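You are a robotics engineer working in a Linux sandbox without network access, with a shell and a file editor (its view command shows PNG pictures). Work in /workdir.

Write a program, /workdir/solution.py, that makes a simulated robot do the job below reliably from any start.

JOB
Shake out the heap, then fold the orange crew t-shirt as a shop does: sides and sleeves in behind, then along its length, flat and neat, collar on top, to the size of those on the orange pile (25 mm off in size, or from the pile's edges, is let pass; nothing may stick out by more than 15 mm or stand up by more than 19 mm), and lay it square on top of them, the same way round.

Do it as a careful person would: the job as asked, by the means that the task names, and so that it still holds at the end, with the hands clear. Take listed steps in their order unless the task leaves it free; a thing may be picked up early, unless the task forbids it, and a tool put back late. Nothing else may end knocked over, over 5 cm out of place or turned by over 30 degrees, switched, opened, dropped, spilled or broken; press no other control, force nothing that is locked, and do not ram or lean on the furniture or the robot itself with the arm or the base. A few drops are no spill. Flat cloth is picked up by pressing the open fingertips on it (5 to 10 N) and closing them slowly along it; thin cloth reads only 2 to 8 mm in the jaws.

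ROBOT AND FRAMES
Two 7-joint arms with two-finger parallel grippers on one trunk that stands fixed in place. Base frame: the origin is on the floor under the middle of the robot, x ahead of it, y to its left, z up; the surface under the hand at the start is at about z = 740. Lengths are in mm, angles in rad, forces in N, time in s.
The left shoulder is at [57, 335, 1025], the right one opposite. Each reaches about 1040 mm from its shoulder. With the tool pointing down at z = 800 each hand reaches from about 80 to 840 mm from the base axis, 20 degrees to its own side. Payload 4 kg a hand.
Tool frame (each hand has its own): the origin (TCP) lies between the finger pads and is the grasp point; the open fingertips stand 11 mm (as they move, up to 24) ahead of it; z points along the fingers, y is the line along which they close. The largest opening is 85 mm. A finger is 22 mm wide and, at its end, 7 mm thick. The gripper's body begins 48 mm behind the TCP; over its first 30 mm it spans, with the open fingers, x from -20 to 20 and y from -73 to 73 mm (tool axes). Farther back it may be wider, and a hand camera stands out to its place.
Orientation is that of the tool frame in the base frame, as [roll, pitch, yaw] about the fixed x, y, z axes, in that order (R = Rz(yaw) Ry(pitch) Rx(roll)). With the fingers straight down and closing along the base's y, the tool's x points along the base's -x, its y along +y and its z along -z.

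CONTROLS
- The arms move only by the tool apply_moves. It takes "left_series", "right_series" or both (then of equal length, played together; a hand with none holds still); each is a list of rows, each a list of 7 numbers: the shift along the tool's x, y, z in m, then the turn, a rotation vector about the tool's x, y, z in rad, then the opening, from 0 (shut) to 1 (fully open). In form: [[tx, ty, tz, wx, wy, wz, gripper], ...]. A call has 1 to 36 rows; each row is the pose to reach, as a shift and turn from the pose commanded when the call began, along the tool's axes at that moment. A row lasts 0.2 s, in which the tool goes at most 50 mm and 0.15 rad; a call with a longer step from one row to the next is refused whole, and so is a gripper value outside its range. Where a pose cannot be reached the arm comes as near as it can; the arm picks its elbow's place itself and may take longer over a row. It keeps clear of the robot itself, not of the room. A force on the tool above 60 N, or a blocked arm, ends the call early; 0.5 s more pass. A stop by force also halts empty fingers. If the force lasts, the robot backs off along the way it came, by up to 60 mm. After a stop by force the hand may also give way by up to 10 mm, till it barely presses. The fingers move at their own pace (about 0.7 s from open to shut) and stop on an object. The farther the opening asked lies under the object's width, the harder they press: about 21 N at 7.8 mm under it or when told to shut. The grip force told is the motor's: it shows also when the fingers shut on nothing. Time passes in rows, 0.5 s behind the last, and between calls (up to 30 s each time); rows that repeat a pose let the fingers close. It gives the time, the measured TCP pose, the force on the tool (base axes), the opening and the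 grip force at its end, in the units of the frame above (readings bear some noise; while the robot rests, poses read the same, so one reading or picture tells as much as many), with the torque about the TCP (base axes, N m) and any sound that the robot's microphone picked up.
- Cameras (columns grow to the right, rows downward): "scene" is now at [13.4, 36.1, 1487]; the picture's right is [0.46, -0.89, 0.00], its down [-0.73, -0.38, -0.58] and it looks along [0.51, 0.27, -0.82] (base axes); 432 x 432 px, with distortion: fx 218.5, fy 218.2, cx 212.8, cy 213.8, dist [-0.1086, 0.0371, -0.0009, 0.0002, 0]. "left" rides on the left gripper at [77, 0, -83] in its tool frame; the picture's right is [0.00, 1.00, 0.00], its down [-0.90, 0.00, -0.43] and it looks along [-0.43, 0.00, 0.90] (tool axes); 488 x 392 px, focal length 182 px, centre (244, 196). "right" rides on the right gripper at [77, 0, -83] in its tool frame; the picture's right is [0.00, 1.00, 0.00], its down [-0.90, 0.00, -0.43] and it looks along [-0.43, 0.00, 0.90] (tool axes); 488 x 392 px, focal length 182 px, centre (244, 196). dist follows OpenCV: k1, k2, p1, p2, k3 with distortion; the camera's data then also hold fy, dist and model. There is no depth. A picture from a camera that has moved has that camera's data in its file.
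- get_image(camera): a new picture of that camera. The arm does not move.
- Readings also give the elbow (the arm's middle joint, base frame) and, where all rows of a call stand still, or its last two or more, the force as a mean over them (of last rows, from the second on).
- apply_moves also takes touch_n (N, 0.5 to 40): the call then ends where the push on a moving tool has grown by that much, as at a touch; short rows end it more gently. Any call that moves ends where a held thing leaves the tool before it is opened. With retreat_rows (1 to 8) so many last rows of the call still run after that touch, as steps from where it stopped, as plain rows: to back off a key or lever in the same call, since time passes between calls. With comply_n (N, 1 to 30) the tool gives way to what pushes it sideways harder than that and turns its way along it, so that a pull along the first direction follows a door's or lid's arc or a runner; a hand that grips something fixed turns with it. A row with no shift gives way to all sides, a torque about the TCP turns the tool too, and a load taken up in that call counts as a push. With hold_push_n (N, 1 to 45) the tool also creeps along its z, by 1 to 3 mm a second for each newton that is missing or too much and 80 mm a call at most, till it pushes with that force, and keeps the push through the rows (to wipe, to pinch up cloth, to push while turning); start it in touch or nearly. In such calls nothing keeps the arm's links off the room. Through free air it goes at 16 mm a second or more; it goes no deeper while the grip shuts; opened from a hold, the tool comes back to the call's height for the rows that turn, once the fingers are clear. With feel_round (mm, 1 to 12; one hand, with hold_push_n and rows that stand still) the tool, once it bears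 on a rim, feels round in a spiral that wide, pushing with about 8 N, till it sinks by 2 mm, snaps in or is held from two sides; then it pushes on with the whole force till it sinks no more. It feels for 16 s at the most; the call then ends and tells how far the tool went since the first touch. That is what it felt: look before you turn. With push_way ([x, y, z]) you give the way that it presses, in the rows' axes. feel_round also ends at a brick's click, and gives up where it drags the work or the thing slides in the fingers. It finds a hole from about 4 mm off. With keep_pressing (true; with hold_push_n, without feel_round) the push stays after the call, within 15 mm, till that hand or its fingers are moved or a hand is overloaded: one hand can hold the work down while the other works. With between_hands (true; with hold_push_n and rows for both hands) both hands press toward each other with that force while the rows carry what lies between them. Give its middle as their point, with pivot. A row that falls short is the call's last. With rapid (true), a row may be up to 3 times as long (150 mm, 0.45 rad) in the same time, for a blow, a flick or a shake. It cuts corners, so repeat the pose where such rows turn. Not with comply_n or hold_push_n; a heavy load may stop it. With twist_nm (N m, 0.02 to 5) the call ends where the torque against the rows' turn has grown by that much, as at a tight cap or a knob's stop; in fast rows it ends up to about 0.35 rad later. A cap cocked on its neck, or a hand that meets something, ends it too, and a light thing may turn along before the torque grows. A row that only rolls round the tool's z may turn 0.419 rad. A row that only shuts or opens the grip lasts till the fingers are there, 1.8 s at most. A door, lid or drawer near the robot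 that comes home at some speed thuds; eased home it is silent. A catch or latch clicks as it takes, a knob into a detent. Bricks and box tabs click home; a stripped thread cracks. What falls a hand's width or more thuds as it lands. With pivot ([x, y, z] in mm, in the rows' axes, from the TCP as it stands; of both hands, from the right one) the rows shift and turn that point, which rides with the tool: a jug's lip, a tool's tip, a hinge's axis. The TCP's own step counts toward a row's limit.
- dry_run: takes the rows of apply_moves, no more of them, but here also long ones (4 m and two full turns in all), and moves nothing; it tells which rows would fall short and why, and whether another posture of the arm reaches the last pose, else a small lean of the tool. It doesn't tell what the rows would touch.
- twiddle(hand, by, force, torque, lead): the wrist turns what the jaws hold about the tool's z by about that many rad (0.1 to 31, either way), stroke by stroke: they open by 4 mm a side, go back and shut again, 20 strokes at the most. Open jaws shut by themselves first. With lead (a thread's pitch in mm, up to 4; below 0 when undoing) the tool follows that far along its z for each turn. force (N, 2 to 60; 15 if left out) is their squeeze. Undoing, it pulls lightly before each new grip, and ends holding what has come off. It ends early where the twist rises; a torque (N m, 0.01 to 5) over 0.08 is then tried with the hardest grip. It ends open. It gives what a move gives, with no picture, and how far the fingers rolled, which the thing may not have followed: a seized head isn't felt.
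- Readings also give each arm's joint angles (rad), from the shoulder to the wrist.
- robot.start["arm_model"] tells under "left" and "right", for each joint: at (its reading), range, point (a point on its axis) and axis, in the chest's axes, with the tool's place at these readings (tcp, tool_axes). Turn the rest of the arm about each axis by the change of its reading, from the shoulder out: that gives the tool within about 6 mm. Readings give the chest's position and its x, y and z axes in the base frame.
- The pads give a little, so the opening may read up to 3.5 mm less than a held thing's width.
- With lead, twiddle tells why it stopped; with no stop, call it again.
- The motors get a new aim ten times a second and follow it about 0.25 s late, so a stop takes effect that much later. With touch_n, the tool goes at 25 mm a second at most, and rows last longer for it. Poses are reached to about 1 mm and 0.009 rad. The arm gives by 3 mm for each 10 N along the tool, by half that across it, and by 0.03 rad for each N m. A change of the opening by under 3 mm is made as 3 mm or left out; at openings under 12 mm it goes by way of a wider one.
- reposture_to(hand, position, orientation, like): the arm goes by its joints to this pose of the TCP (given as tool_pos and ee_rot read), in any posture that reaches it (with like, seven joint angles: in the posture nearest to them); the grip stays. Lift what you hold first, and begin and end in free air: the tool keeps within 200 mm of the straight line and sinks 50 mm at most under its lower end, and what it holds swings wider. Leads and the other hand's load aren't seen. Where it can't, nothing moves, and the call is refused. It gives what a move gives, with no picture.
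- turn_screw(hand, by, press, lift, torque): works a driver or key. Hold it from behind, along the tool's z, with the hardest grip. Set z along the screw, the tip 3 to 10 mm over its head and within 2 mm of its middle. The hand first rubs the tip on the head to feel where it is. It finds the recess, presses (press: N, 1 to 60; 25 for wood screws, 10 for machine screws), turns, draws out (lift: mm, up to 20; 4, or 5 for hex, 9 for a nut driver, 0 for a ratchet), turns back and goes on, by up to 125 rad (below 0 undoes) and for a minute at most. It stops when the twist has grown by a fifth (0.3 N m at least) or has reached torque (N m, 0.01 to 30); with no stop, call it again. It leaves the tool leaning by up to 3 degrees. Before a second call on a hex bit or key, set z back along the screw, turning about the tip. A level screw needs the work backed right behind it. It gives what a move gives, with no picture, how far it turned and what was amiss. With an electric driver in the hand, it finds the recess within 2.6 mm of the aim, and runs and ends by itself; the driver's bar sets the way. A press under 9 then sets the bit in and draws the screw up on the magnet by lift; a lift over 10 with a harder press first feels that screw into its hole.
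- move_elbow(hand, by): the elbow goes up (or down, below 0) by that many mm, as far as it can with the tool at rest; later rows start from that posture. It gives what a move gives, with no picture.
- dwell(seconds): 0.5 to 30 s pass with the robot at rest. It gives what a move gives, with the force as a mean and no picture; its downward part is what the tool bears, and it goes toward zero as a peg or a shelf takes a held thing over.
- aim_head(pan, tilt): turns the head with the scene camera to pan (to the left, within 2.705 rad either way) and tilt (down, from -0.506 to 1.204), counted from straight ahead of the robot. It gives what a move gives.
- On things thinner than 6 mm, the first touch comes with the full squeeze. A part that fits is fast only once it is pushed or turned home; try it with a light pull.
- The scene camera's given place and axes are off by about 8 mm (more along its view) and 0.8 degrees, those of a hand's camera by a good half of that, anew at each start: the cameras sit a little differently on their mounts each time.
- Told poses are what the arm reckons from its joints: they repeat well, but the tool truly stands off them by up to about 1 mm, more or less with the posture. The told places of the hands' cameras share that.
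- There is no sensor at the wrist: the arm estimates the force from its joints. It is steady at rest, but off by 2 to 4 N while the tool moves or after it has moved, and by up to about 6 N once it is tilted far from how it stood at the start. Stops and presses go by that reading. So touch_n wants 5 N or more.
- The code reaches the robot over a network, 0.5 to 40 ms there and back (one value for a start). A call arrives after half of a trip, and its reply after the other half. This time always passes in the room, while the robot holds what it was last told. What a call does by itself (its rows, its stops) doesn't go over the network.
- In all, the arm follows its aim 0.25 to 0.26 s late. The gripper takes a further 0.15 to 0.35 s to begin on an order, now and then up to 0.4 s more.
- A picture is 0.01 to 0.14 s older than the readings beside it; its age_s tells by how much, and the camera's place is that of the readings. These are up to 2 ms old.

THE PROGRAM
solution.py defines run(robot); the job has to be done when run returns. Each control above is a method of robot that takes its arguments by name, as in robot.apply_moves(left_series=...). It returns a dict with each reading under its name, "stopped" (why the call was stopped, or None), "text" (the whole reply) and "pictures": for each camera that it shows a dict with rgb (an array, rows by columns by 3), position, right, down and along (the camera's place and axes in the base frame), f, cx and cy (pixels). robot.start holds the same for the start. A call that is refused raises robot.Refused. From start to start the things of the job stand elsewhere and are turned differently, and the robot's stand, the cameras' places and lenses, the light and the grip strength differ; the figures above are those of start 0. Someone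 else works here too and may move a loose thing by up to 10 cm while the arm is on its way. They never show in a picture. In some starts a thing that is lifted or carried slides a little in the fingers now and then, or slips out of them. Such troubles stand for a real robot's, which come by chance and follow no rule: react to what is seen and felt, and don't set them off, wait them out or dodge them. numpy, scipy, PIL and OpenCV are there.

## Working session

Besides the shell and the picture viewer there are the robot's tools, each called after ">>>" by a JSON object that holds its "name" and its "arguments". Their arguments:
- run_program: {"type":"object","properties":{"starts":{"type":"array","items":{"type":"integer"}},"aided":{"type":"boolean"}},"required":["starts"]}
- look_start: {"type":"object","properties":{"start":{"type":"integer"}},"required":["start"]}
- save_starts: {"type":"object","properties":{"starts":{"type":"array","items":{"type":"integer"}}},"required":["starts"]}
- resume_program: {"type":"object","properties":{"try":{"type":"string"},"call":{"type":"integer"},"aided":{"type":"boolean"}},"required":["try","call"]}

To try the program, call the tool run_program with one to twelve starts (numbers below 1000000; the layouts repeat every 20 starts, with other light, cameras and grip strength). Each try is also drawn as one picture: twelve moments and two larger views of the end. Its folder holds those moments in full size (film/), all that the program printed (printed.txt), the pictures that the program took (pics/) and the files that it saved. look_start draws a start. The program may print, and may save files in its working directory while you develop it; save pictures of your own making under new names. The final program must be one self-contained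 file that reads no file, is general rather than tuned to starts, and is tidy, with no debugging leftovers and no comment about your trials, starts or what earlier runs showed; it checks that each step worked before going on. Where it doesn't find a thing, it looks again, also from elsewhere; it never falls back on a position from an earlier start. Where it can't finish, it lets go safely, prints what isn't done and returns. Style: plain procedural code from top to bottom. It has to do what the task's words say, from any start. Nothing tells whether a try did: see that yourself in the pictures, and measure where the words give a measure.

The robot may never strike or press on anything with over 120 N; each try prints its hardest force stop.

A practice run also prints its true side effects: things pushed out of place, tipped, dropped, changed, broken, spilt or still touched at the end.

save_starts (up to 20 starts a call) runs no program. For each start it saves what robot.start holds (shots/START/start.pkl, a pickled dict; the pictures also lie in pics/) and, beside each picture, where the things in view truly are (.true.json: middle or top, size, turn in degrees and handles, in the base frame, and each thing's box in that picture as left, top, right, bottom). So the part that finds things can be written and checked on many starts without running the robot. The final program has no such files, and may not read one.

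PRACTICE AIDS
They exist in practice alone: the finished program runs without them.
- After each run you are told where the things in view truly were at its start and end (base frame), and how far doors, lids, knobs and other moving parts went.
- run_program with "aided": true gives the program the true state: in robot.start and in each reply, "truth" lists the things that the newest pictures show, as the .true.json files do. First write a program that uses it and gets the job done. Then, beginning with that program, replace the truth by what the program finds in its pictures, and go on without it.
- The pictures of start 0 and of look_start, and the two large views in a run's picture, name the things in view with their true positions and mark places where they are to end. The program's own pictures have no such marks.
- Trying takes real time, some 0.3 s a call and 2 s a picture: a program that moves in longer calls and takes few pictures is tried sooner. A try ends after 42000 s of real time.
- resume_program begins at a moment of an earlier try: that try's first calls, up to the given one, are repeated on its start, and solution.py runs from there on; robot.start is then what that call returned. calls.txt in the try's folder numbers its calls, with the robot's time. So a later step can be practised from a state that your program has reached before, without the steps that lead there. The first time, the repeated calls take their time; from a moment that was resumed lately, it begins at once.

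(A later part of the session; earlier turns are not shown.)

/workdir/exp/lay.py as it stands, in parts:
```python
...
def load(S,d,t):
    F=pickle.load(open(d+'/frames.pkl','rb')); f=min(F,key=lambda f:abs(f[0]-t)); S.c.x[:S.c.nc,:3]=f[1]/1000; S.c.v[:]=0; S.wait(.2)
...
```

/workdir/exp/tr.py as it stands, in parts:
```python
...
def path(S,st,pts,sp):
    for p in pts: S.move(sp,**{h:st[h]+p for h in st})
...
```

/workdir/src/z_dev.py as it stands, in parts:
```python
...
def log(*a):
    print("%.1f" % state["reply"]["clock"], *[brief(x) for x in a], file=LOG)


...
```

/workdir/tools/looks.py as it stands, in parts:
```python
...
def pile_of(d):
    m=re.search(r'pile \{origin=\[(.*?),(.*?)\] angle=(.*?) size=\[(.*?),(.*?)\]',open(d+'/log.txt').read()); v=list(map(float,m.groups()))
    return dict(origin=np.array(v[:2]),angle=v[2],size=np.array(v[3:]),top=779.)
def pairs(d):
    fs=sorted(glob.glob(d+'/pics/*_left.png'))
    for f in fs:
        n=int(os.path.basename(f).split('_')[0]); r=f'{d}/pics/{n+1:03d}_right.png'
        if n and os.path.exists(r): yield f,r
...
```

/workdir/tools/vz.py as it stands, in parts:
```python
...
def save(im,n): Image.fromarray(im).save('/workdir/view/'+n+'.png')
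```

View /workdir/view/a.png

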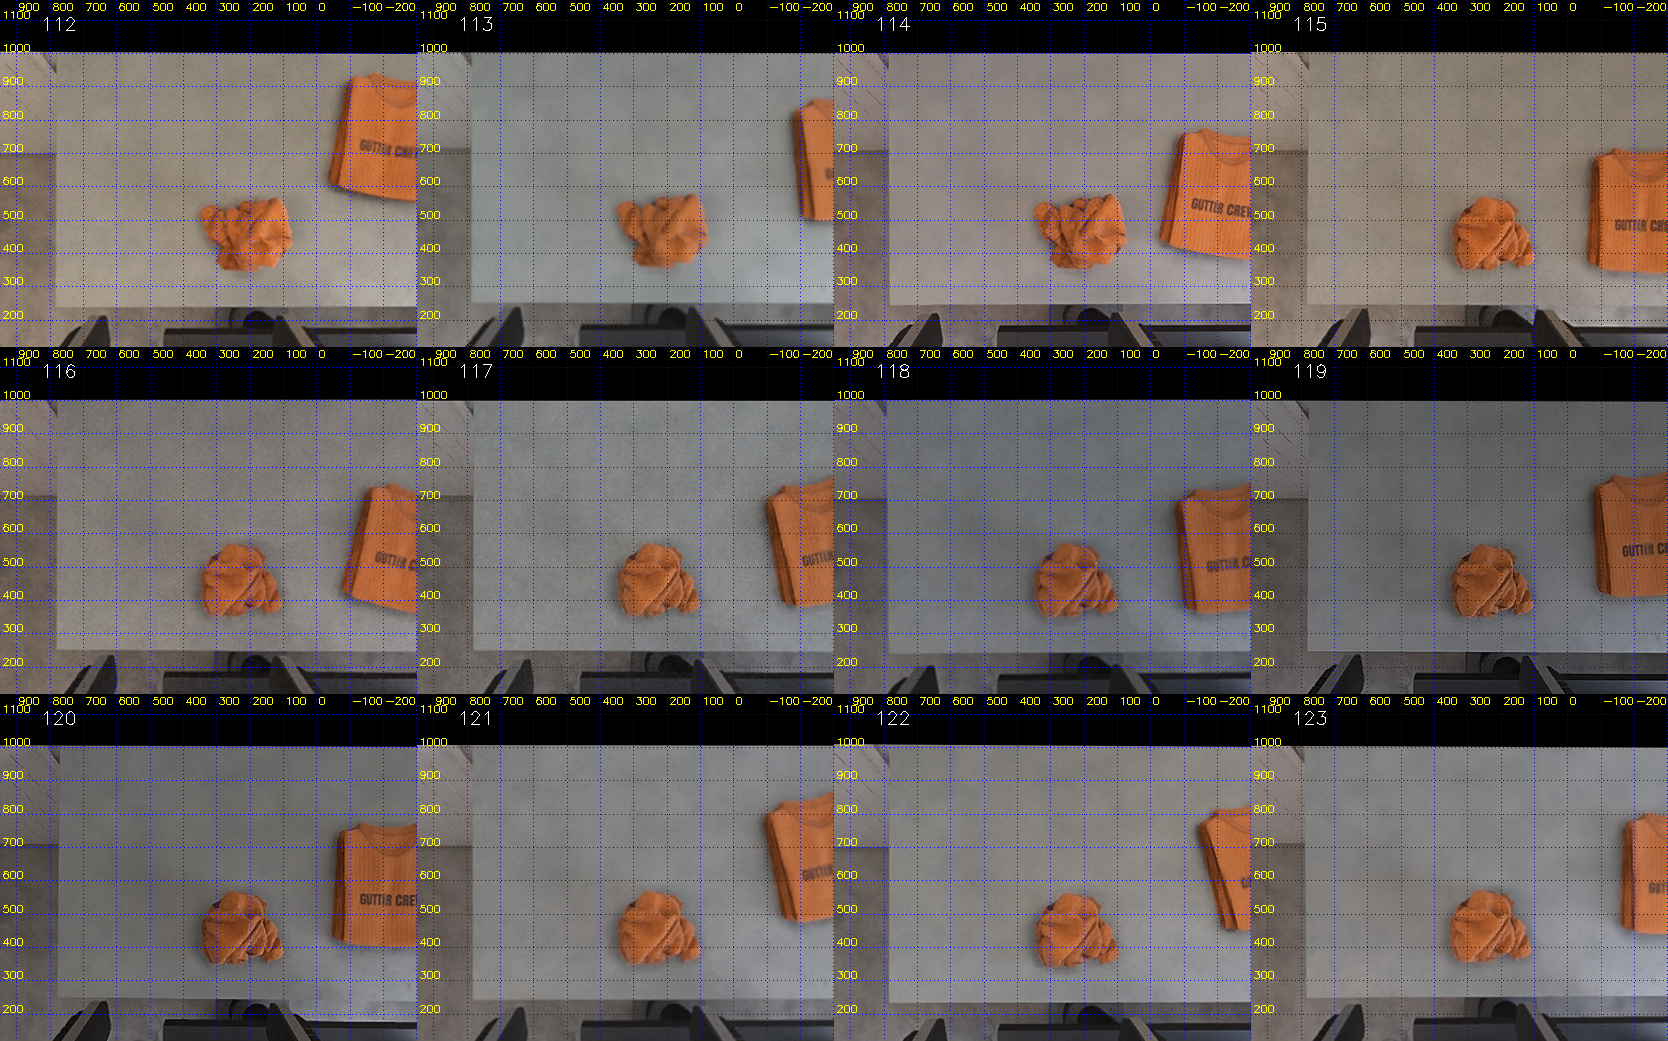

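```bash
cd /workdir; sed -n 8,16p runs/010_start120/calls.txt | cut -c1-420; grep -n "" runs/010_start120/log.txt | sed -n 10,22p | cut -c1-260; python3 - <<'E'
import pickle
s=pickle.load(open('/workdir/shots/3/start.pkl','rb'))
print([j['range'] for j in s['arm_model']['left']['joints']] if 'joints' in s['arm_model']['left'] else s['arm_model']['left'])
E
cat > /tmp/flap.py <<'E'
import sys,glob,re; sys.path[:0]=['/workdir/tools']
import numpy as np, vz, looks
G=looks.G
for d in sorted(glob.glob('runs/010_*')):
    try: txt=open(d+'/log.txt').read()
    except: continue
    truths=re.findall(r'pic left \{.*?own_corners=(\[\[.*?\]\]).*\n.*pic right',txt)
    for k,(f,r) in enumerate(looks.pairs(d)):
        G['state']['pile']=looks.pile_of(d)
        try: sh=G['shirt_in']([G['prepared'](vz.load(x),c) for x,c in((f,'left'),(r,'right'))])
        except: continue
        if not 200000<sh['area']<230000 or k>=len(truths): continue
        fit=G['fit_pattern'](sh)
        if fit['score']<1000: continue
        T=np.array(eval(truths[k]))[:,:2]
        loc=G['unplaced'](fit,sh['outline']); a=G['wrapped'](fit['angle'])
        side=1 if a>1.57 else -1
        m=(np.abs(loc[:,0])<150)&(loc[:,1]<400)
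        p=np.polyfit(loc[m,0],loc[m,1],1)
        n=G['unit']([-p[0],1]); c=np.array([-side*245.,0]); dist=(np.array([0,p[1]])-c)@n
        tip=c+2*dist*n
        tl=G['unplaced'](fit,T)
        print(d[-3:],'a%.2f'%a,'line',p.round(2),'dist %.0f'%dist,'pred',tip.round(),'true',tl[1 if side>0 else 0].round(),'sleeve',tl[3 if side>0 else 2].round(),'minx',sh['outline'][:,0].min(),'foldx',G['placed'](fit,[0,p[1]]).round(), 'y',sh['outline'][:,1].min(),sh['outline'][:,1].max())
    print('    ',re.findall(r'depth \d+',txt),re.findall(r'lay_down<lay_from_far_ends \d+ \| l (\S+).*?\| r (\S+)',txt)[1:2])
E
python3 /tmp/flap.py
```

```text
8 9.8 s apply_moves
9 12.1 s apply_moves
10 18.9 s apply_moves
11 21.0 s apply_moves
12 23.8 s apply_moves
13 23.8 s get_image
14 27.1 s apply_moves
15 27.1 s get_image
16 29.2 s apply_moves
10:9.8 pinch {right=[386,129]} 50
11:12.1   . press_and_shut<pinch 5 | l [480,660,1149] F[0, 1, 0] w85.2 lag1 q[-1.0, 0.4, -0.6, 1.1, 0.3, 1.5, -0.2] | r [386,128,764] F[1, -2, 0] w50.4 lag1 q[0.9, 0.9, -0.1, 1.4, 0.1, 0.8, 0.0] 
12:18.9   . press_and_shut<pinch 4 | r [386,128,789] F[0, 0, 0] w6.0 lag0 q[0.9, 0.9, -0.1, 1.4, 0.1, 0.9, 0.0] 
13:21.0   . take_lowest_point<lay_from_far_ends 8 | l [520,640,1080] F[0, 0, 0] w85.2 lag1 q[-0.9, 0.5, -0.6, 1.1, 0.3, 1.4, -0.2] | r [451,255,1546] F[-2, -1, -7] w4.8 lag1 q[0.9, 0.2, -0.1, 0.9, 0.1, 0.4, -0.1] 
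14:23.8   . shake<take_lowest_point 6 | r [450,254,1545] F[-2, -1, -6] w4.8 lag1 q[0.9, 0.2, -0.1, 0.9, 0.0, 0.4, -0.0] 
15:23.8   pic scene {centre=[478,284,1196] corners=[[415,250,994],[531,207,986],[575,248,960],[421,376,1213]] top_z=1576 own_corners=[[473,321,830],[480,267,1056],[459,270,1535],[442,244,938]] lies_open=0.06 neck=[440,354,1287]}
16:23.8 hang right 657
17:27.1   . take_lowest_point<lay_from_far_ends 13 | l [476,211,1033] F[1, 1, -1] w85.2 lag1 q[-0.7, 0.1, -1.0, 1.9, 0.2, 0.7, -0.2] | r [834,82,1222] F[-3, -1, -4] w4.8 lag1 q[0.5, 0.7, -0.0, 1.1, -0.0, -0.1, 0.1] 
18:27.1   pic left {centre=[780,144,902] corners=[[601,100,745],[872,75,1207],[881,190,1029],[573,293,742]] top_z=1250 own_corners=[[573,293,742],[732,140,765],[848,92,1209],[601,115,751]] lies_open=0.14 neck=[840,183,961]}
19:27.1 trail 322 687
20:27.1 pinch {left=[592,281]} 50
21:29.2   . press_and_shut<pinch 5 | l [592,280,762] F[-1, 1, 4] w50.4 lag1 q[-0.3, 1.0, -0.6, 1.5, 0.7, 0.9, -0.2] 
22:32.1   . press_and_shut<pinch 4 | l [592,280,789] F[0, 0, 0] w4.8 lag1 q[-0.3, 0.9, -0.6, 1.5, 0.6, 0.9, -0.2] 
{'at': [-0.27733, 0.4283, 0.52255, 1.35525, -0.21084, 1.4097, -2.34572], 'range': [[-3.05433, 3.05433], [-2.19911, 2.19911], [-3.05433, 3.05433], [0.03491, 2.53073], [-3.05433, 3.05433], [-2.04204, 2.04204], [-3.05433, 3.05433]], 'point': [[60.0, 330.0, -128.4], [58.5, 335.2, 0.0], [140.8, 365.2, 191.4], [229.1, 384.6, 381.4], [377.8, 526.8, 347.4], [451.3, 601.3, 330.8], [451.7, 601.7, 163.3]], 'axis': [[0.0, 0.0, -1.0], [-0.2738, 0.9618, 0.0], [0.3994, 0.1137, 0.9097], [-0.6739, 0.7092, 0.2072], [0.6926, 0.704, -0.157], [-0.7128, 0.7014, 0.0006], [0.002, 0.0029, -1.0]], 'slides': [False, False, False, False, False, False, False], 'tcp': [452.0, 602.1, 21.3], 'tool_axes': [[-1.0, 0.0024, -0.002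], [0.0024, 1.0, 0.0029], [0.002, 0.0029, -1.0]]}
112 a2.27 line [ -1.01 254.06] dist 353 pred [256. 498.] true [227. 466.] sleeve [351. 531.] minx 408.0 foldx [847. 428.] y 7.0 772.0
112 a0.74 line [  1.15 220.27] dist 329 pred [-251.  433.] true [-217.  455.] sleeve [-344.  512.] minx 372.0 foldx [835. 304.] y 19.0 766.0
     ['depth 434', 'depth 474'] [('[818,737,775]', '[815,20,776]')]
113 a2.24 line [ -0.93 267.88] dist 363 pred [250. 531.] true [228. 483.] sleeve [358. 535.] minx 417.0 foldx [837. 387.] y -50.0 718.0
     ['depth 402'] [('[786,682,779]', '[786,-33,779]')]
114 a2.28 line [ -1.03 233.41] dist 338 pred [240. 472.] true [225. 456.] sleeve [350. 530.] minx 402.0 foldx [850. 465.] y 13.0 793.0
     ['depth 406'] [('[791,744,777]', '[793,26,779]')]
     [] []
116 a2.25 line [ -0.93 246.58] dist 347 pred [229. 508.] true [229. 461.] sleeve [358. 539.] minx 399.0 foldx [844. 393.] y -38.0 730.0
     ['depth 394'] [('[779,691,779]', '[783,-23,781]')]
117 a2.27 line [ -0.95 248.41] dist 349 pred [236. 506.] true [233. 459.] sleeve [360. 537.] minx 411.0 foldx [854. 387.] y -53.0 730.0
     ['depth 426'] [('[809,683,777]', '[811,-32,780]')]
118 a2.29 line [ -0.97 245.34] dist 347 pred [238. 498.] true [227. 469.] sleeve [348. 532.] minx 396.0 foldx [842. 409.] y -38.0 742.0
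     ['depth 410'] [('[795,701,779]', '[795,-18,779]')]
119 a2.31 line [ -0.96 256.19] dist 354 pred [247. 510.] true [226. 472.] sleeve [359. 540.] minx 402.0 foldx [850. 369.] y -56.0 715.0
     ['depth 414', 'depth 382'] [('[798,689,779]', '[798,-26,780]')]
120 a2.32 line [ -0.95 252.31] dist 352 pred [240. 509.] true [224. 465.] sleeve [354. 532.] minx 441.0 foldx [883. 408.] y -20.0 754.0
     ['depth 430'] [('[814,718,776]', '[814,1.00,778]')]
121 a2.33 line [ -0.99 251.61] dist 351 pred [250. 499.] true [219. 472.] sleeve [358. 536.] minx 405.0 foldx [856. 382.] y -47.0 706.0
     ['depth 402'] [('[790,690,778]', '[789,-19,780]')]
122 a2.26 line [ -0.94 242.82] dist 345 pred [228. 502.] true [213. 469.] sleeve [349. 526.] minx 393.0 foldx [838. 376.] y -59.0 724.0
     ['depth 410', 'depth 414'] [('[796,684,779]', '[798,-32,780]')]
123 a2.36 line [ -0.99 250.44] dist 350 pred [249. 497.] true [219. 466.] sleeve [352. 536.] minx 408.0 foldx [851. 385.] y -38.0 718.0
123 a0.79 line [  0.96 253.09] dist 352 pred [-242.  509.] true [-240.  476.] sleeve [-371.  537.] minx 384.0 foldx [837. 291.] y -29.0 715.0
     ['depth 394', 'depth 438'] [('[783,681,780]', '[783,-34,782]')]
```

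```bash
cd /workdir; for s in 117 120; do grep -B3 "SETBACK a move was stopped" runs/010_start$s/log.txt | cut -c1-480; echo; done; cat > /tmp/pat.py <<'E'
import sys,glob,re; sys.path[:0]=['/workdir/tools']
import numpy as np, vz, looks, cv2
G=looks.G
im=np.full((760,860,3),255,np.uint8); P=lambda p:np.round(np.c_[430+p[:,0],720-p[:,1]]).astype(np.int32)
for d in sorted(glob.glob('runs/010_*')):
    for k,(f,r) in enumerate(looks.pairs(d)):
        try:
            G['state']['pile']=looks.pile_of(d); sh=G['shirt_in']([G['prepared'](vz.load(x),c) for x,c in((f,'left'),(r,'right'))])
        except: continue
        if not 200000<sh['area']<230000: continue
        fit=G['fit_pattern'](sh)
        if fit['score']<1000: continue
        loc=G['unplaced'](fit,sh['outline'])
        if G['wrapped'](fit['angle'])<1.57: loc[:,0]*=-1
        cv2.polylines(im,[P(loc)],True,(230,120,40),1)
cv2.polylines(im,[P(G['PATTERN'])],True,(0,0,255),1)
for v in range(-400,401,50): im[::5,430+v]=0; cv2.putText(im,str(v),(420+v,750),0,.35,(0,0,0))
for v in range(0,701,50): im[720-v,::5]=0; cv2.putText(im,str(v),(0,718-v),0,.35,(0,0,0))
vz.save(cv2.resize(im,None,fx=1.5,fy=1.5),'a')
E
python3 /tmp/pat.py
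```

```text
81.4 lay
81.4   pic scene {centre=[277,317,1136] corners=[[248,27,1253],[279,16,1226],[296,563,1190],[248,551,1245]] top_z=1382 own_corners=[[323,490,790],[300,110,782],[234,66,1292],[248,551,1245]] lies_open=0.14 neck=[218,329,1347]}
85.6   . lay_down<lay_from_shoulders 15 | l [891,518,776] F[0, -6, -2] w3.2 lag6 q[-0.2, 1.2, 0.0, 1.2, 0.2, -0.2, 0.0] | r [890,47,769] F[0, 1, 3] w2.7 lag6 q[0.5, 1.4, 0.1, 1.1, 0.0, -0.6, -0.5] stopped in row 15 (right hand): the force on the tool passed its limit at 60 N (the readings are from after the stop); the commanded pose is now the measured one
85.6 SETBACK a move was stopped: stopped in row 15 (right hand): the force on the tool passed its limit at 60 N (the readings are from after the stop); the commanded pose is now the measured one
--
111.6   pic scene {centre=[474,283,1140] corners=[[355,283,1064],[409,192,1027],[591,239,875],[473,400,832]] top_z=1558 own_corners=[[484,318,1094],[425,262,1495],[458,272,1065],[481,387,825]] lies_open=0.11 neck=[495,278,907]}
111.6 hang right 613
114.5   . take_lowest_point<lay_from_far_ends 13 | l [496,406,1054] F[-2, -2, -1] w85.3 lag196 q[-0.4, 0.1, -0.3, 1.7, -0.0, 1.0, 0.1] | r [742,125,1223] F[-1, 0, 4] w0.3 lag109 q[0.3, 0.6, -0.4, 1.2, 1.0, 0.2, -0.7] stopped in row 10 (right hand): the held thing left the tool; the commanded pose is now the measured one
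114.5 SETBACK a move was stopped: stopped in row 10 (right hand): the held thing left the tool; the commanded pose is now the measured one

101.3 lay
101.3   pic scene {centre=[239,354,1119] corners=[[182,113,927],[248,90,911],[298,590,904],[232,607,1031]] top_z=1468 own_corners=[[263,583,1448],[239,128,1427],[206,101,915],[277,605,902]] lies_open=0.13 neck=[192,344,807]}
107.5   . lay_down<lay_from_hem 17 | l [879,514,778] F[0, -1, -3] w4.1 lag16 q[-0.2, 1.1, -0.0, 1.2, -0.0, -0.1, -1.3] | r [847,63,775] F[-4, 0, -3] w4.3 lag13 q[0.6, 1.3, 0.3, 1.2, 0.1, -0.6, 0.7] stopped in row 17 (right hand): the force on the tool passed its limit at 60 N (the readings are from after the stop); the commanded pose is now the measured one
107.5 SETBACK a move was stopped: stopped in row 17 (right hand): the force on the tool passed its limit at 60 N (the readings are from after the stop); the commanded pose is now the measured one
```

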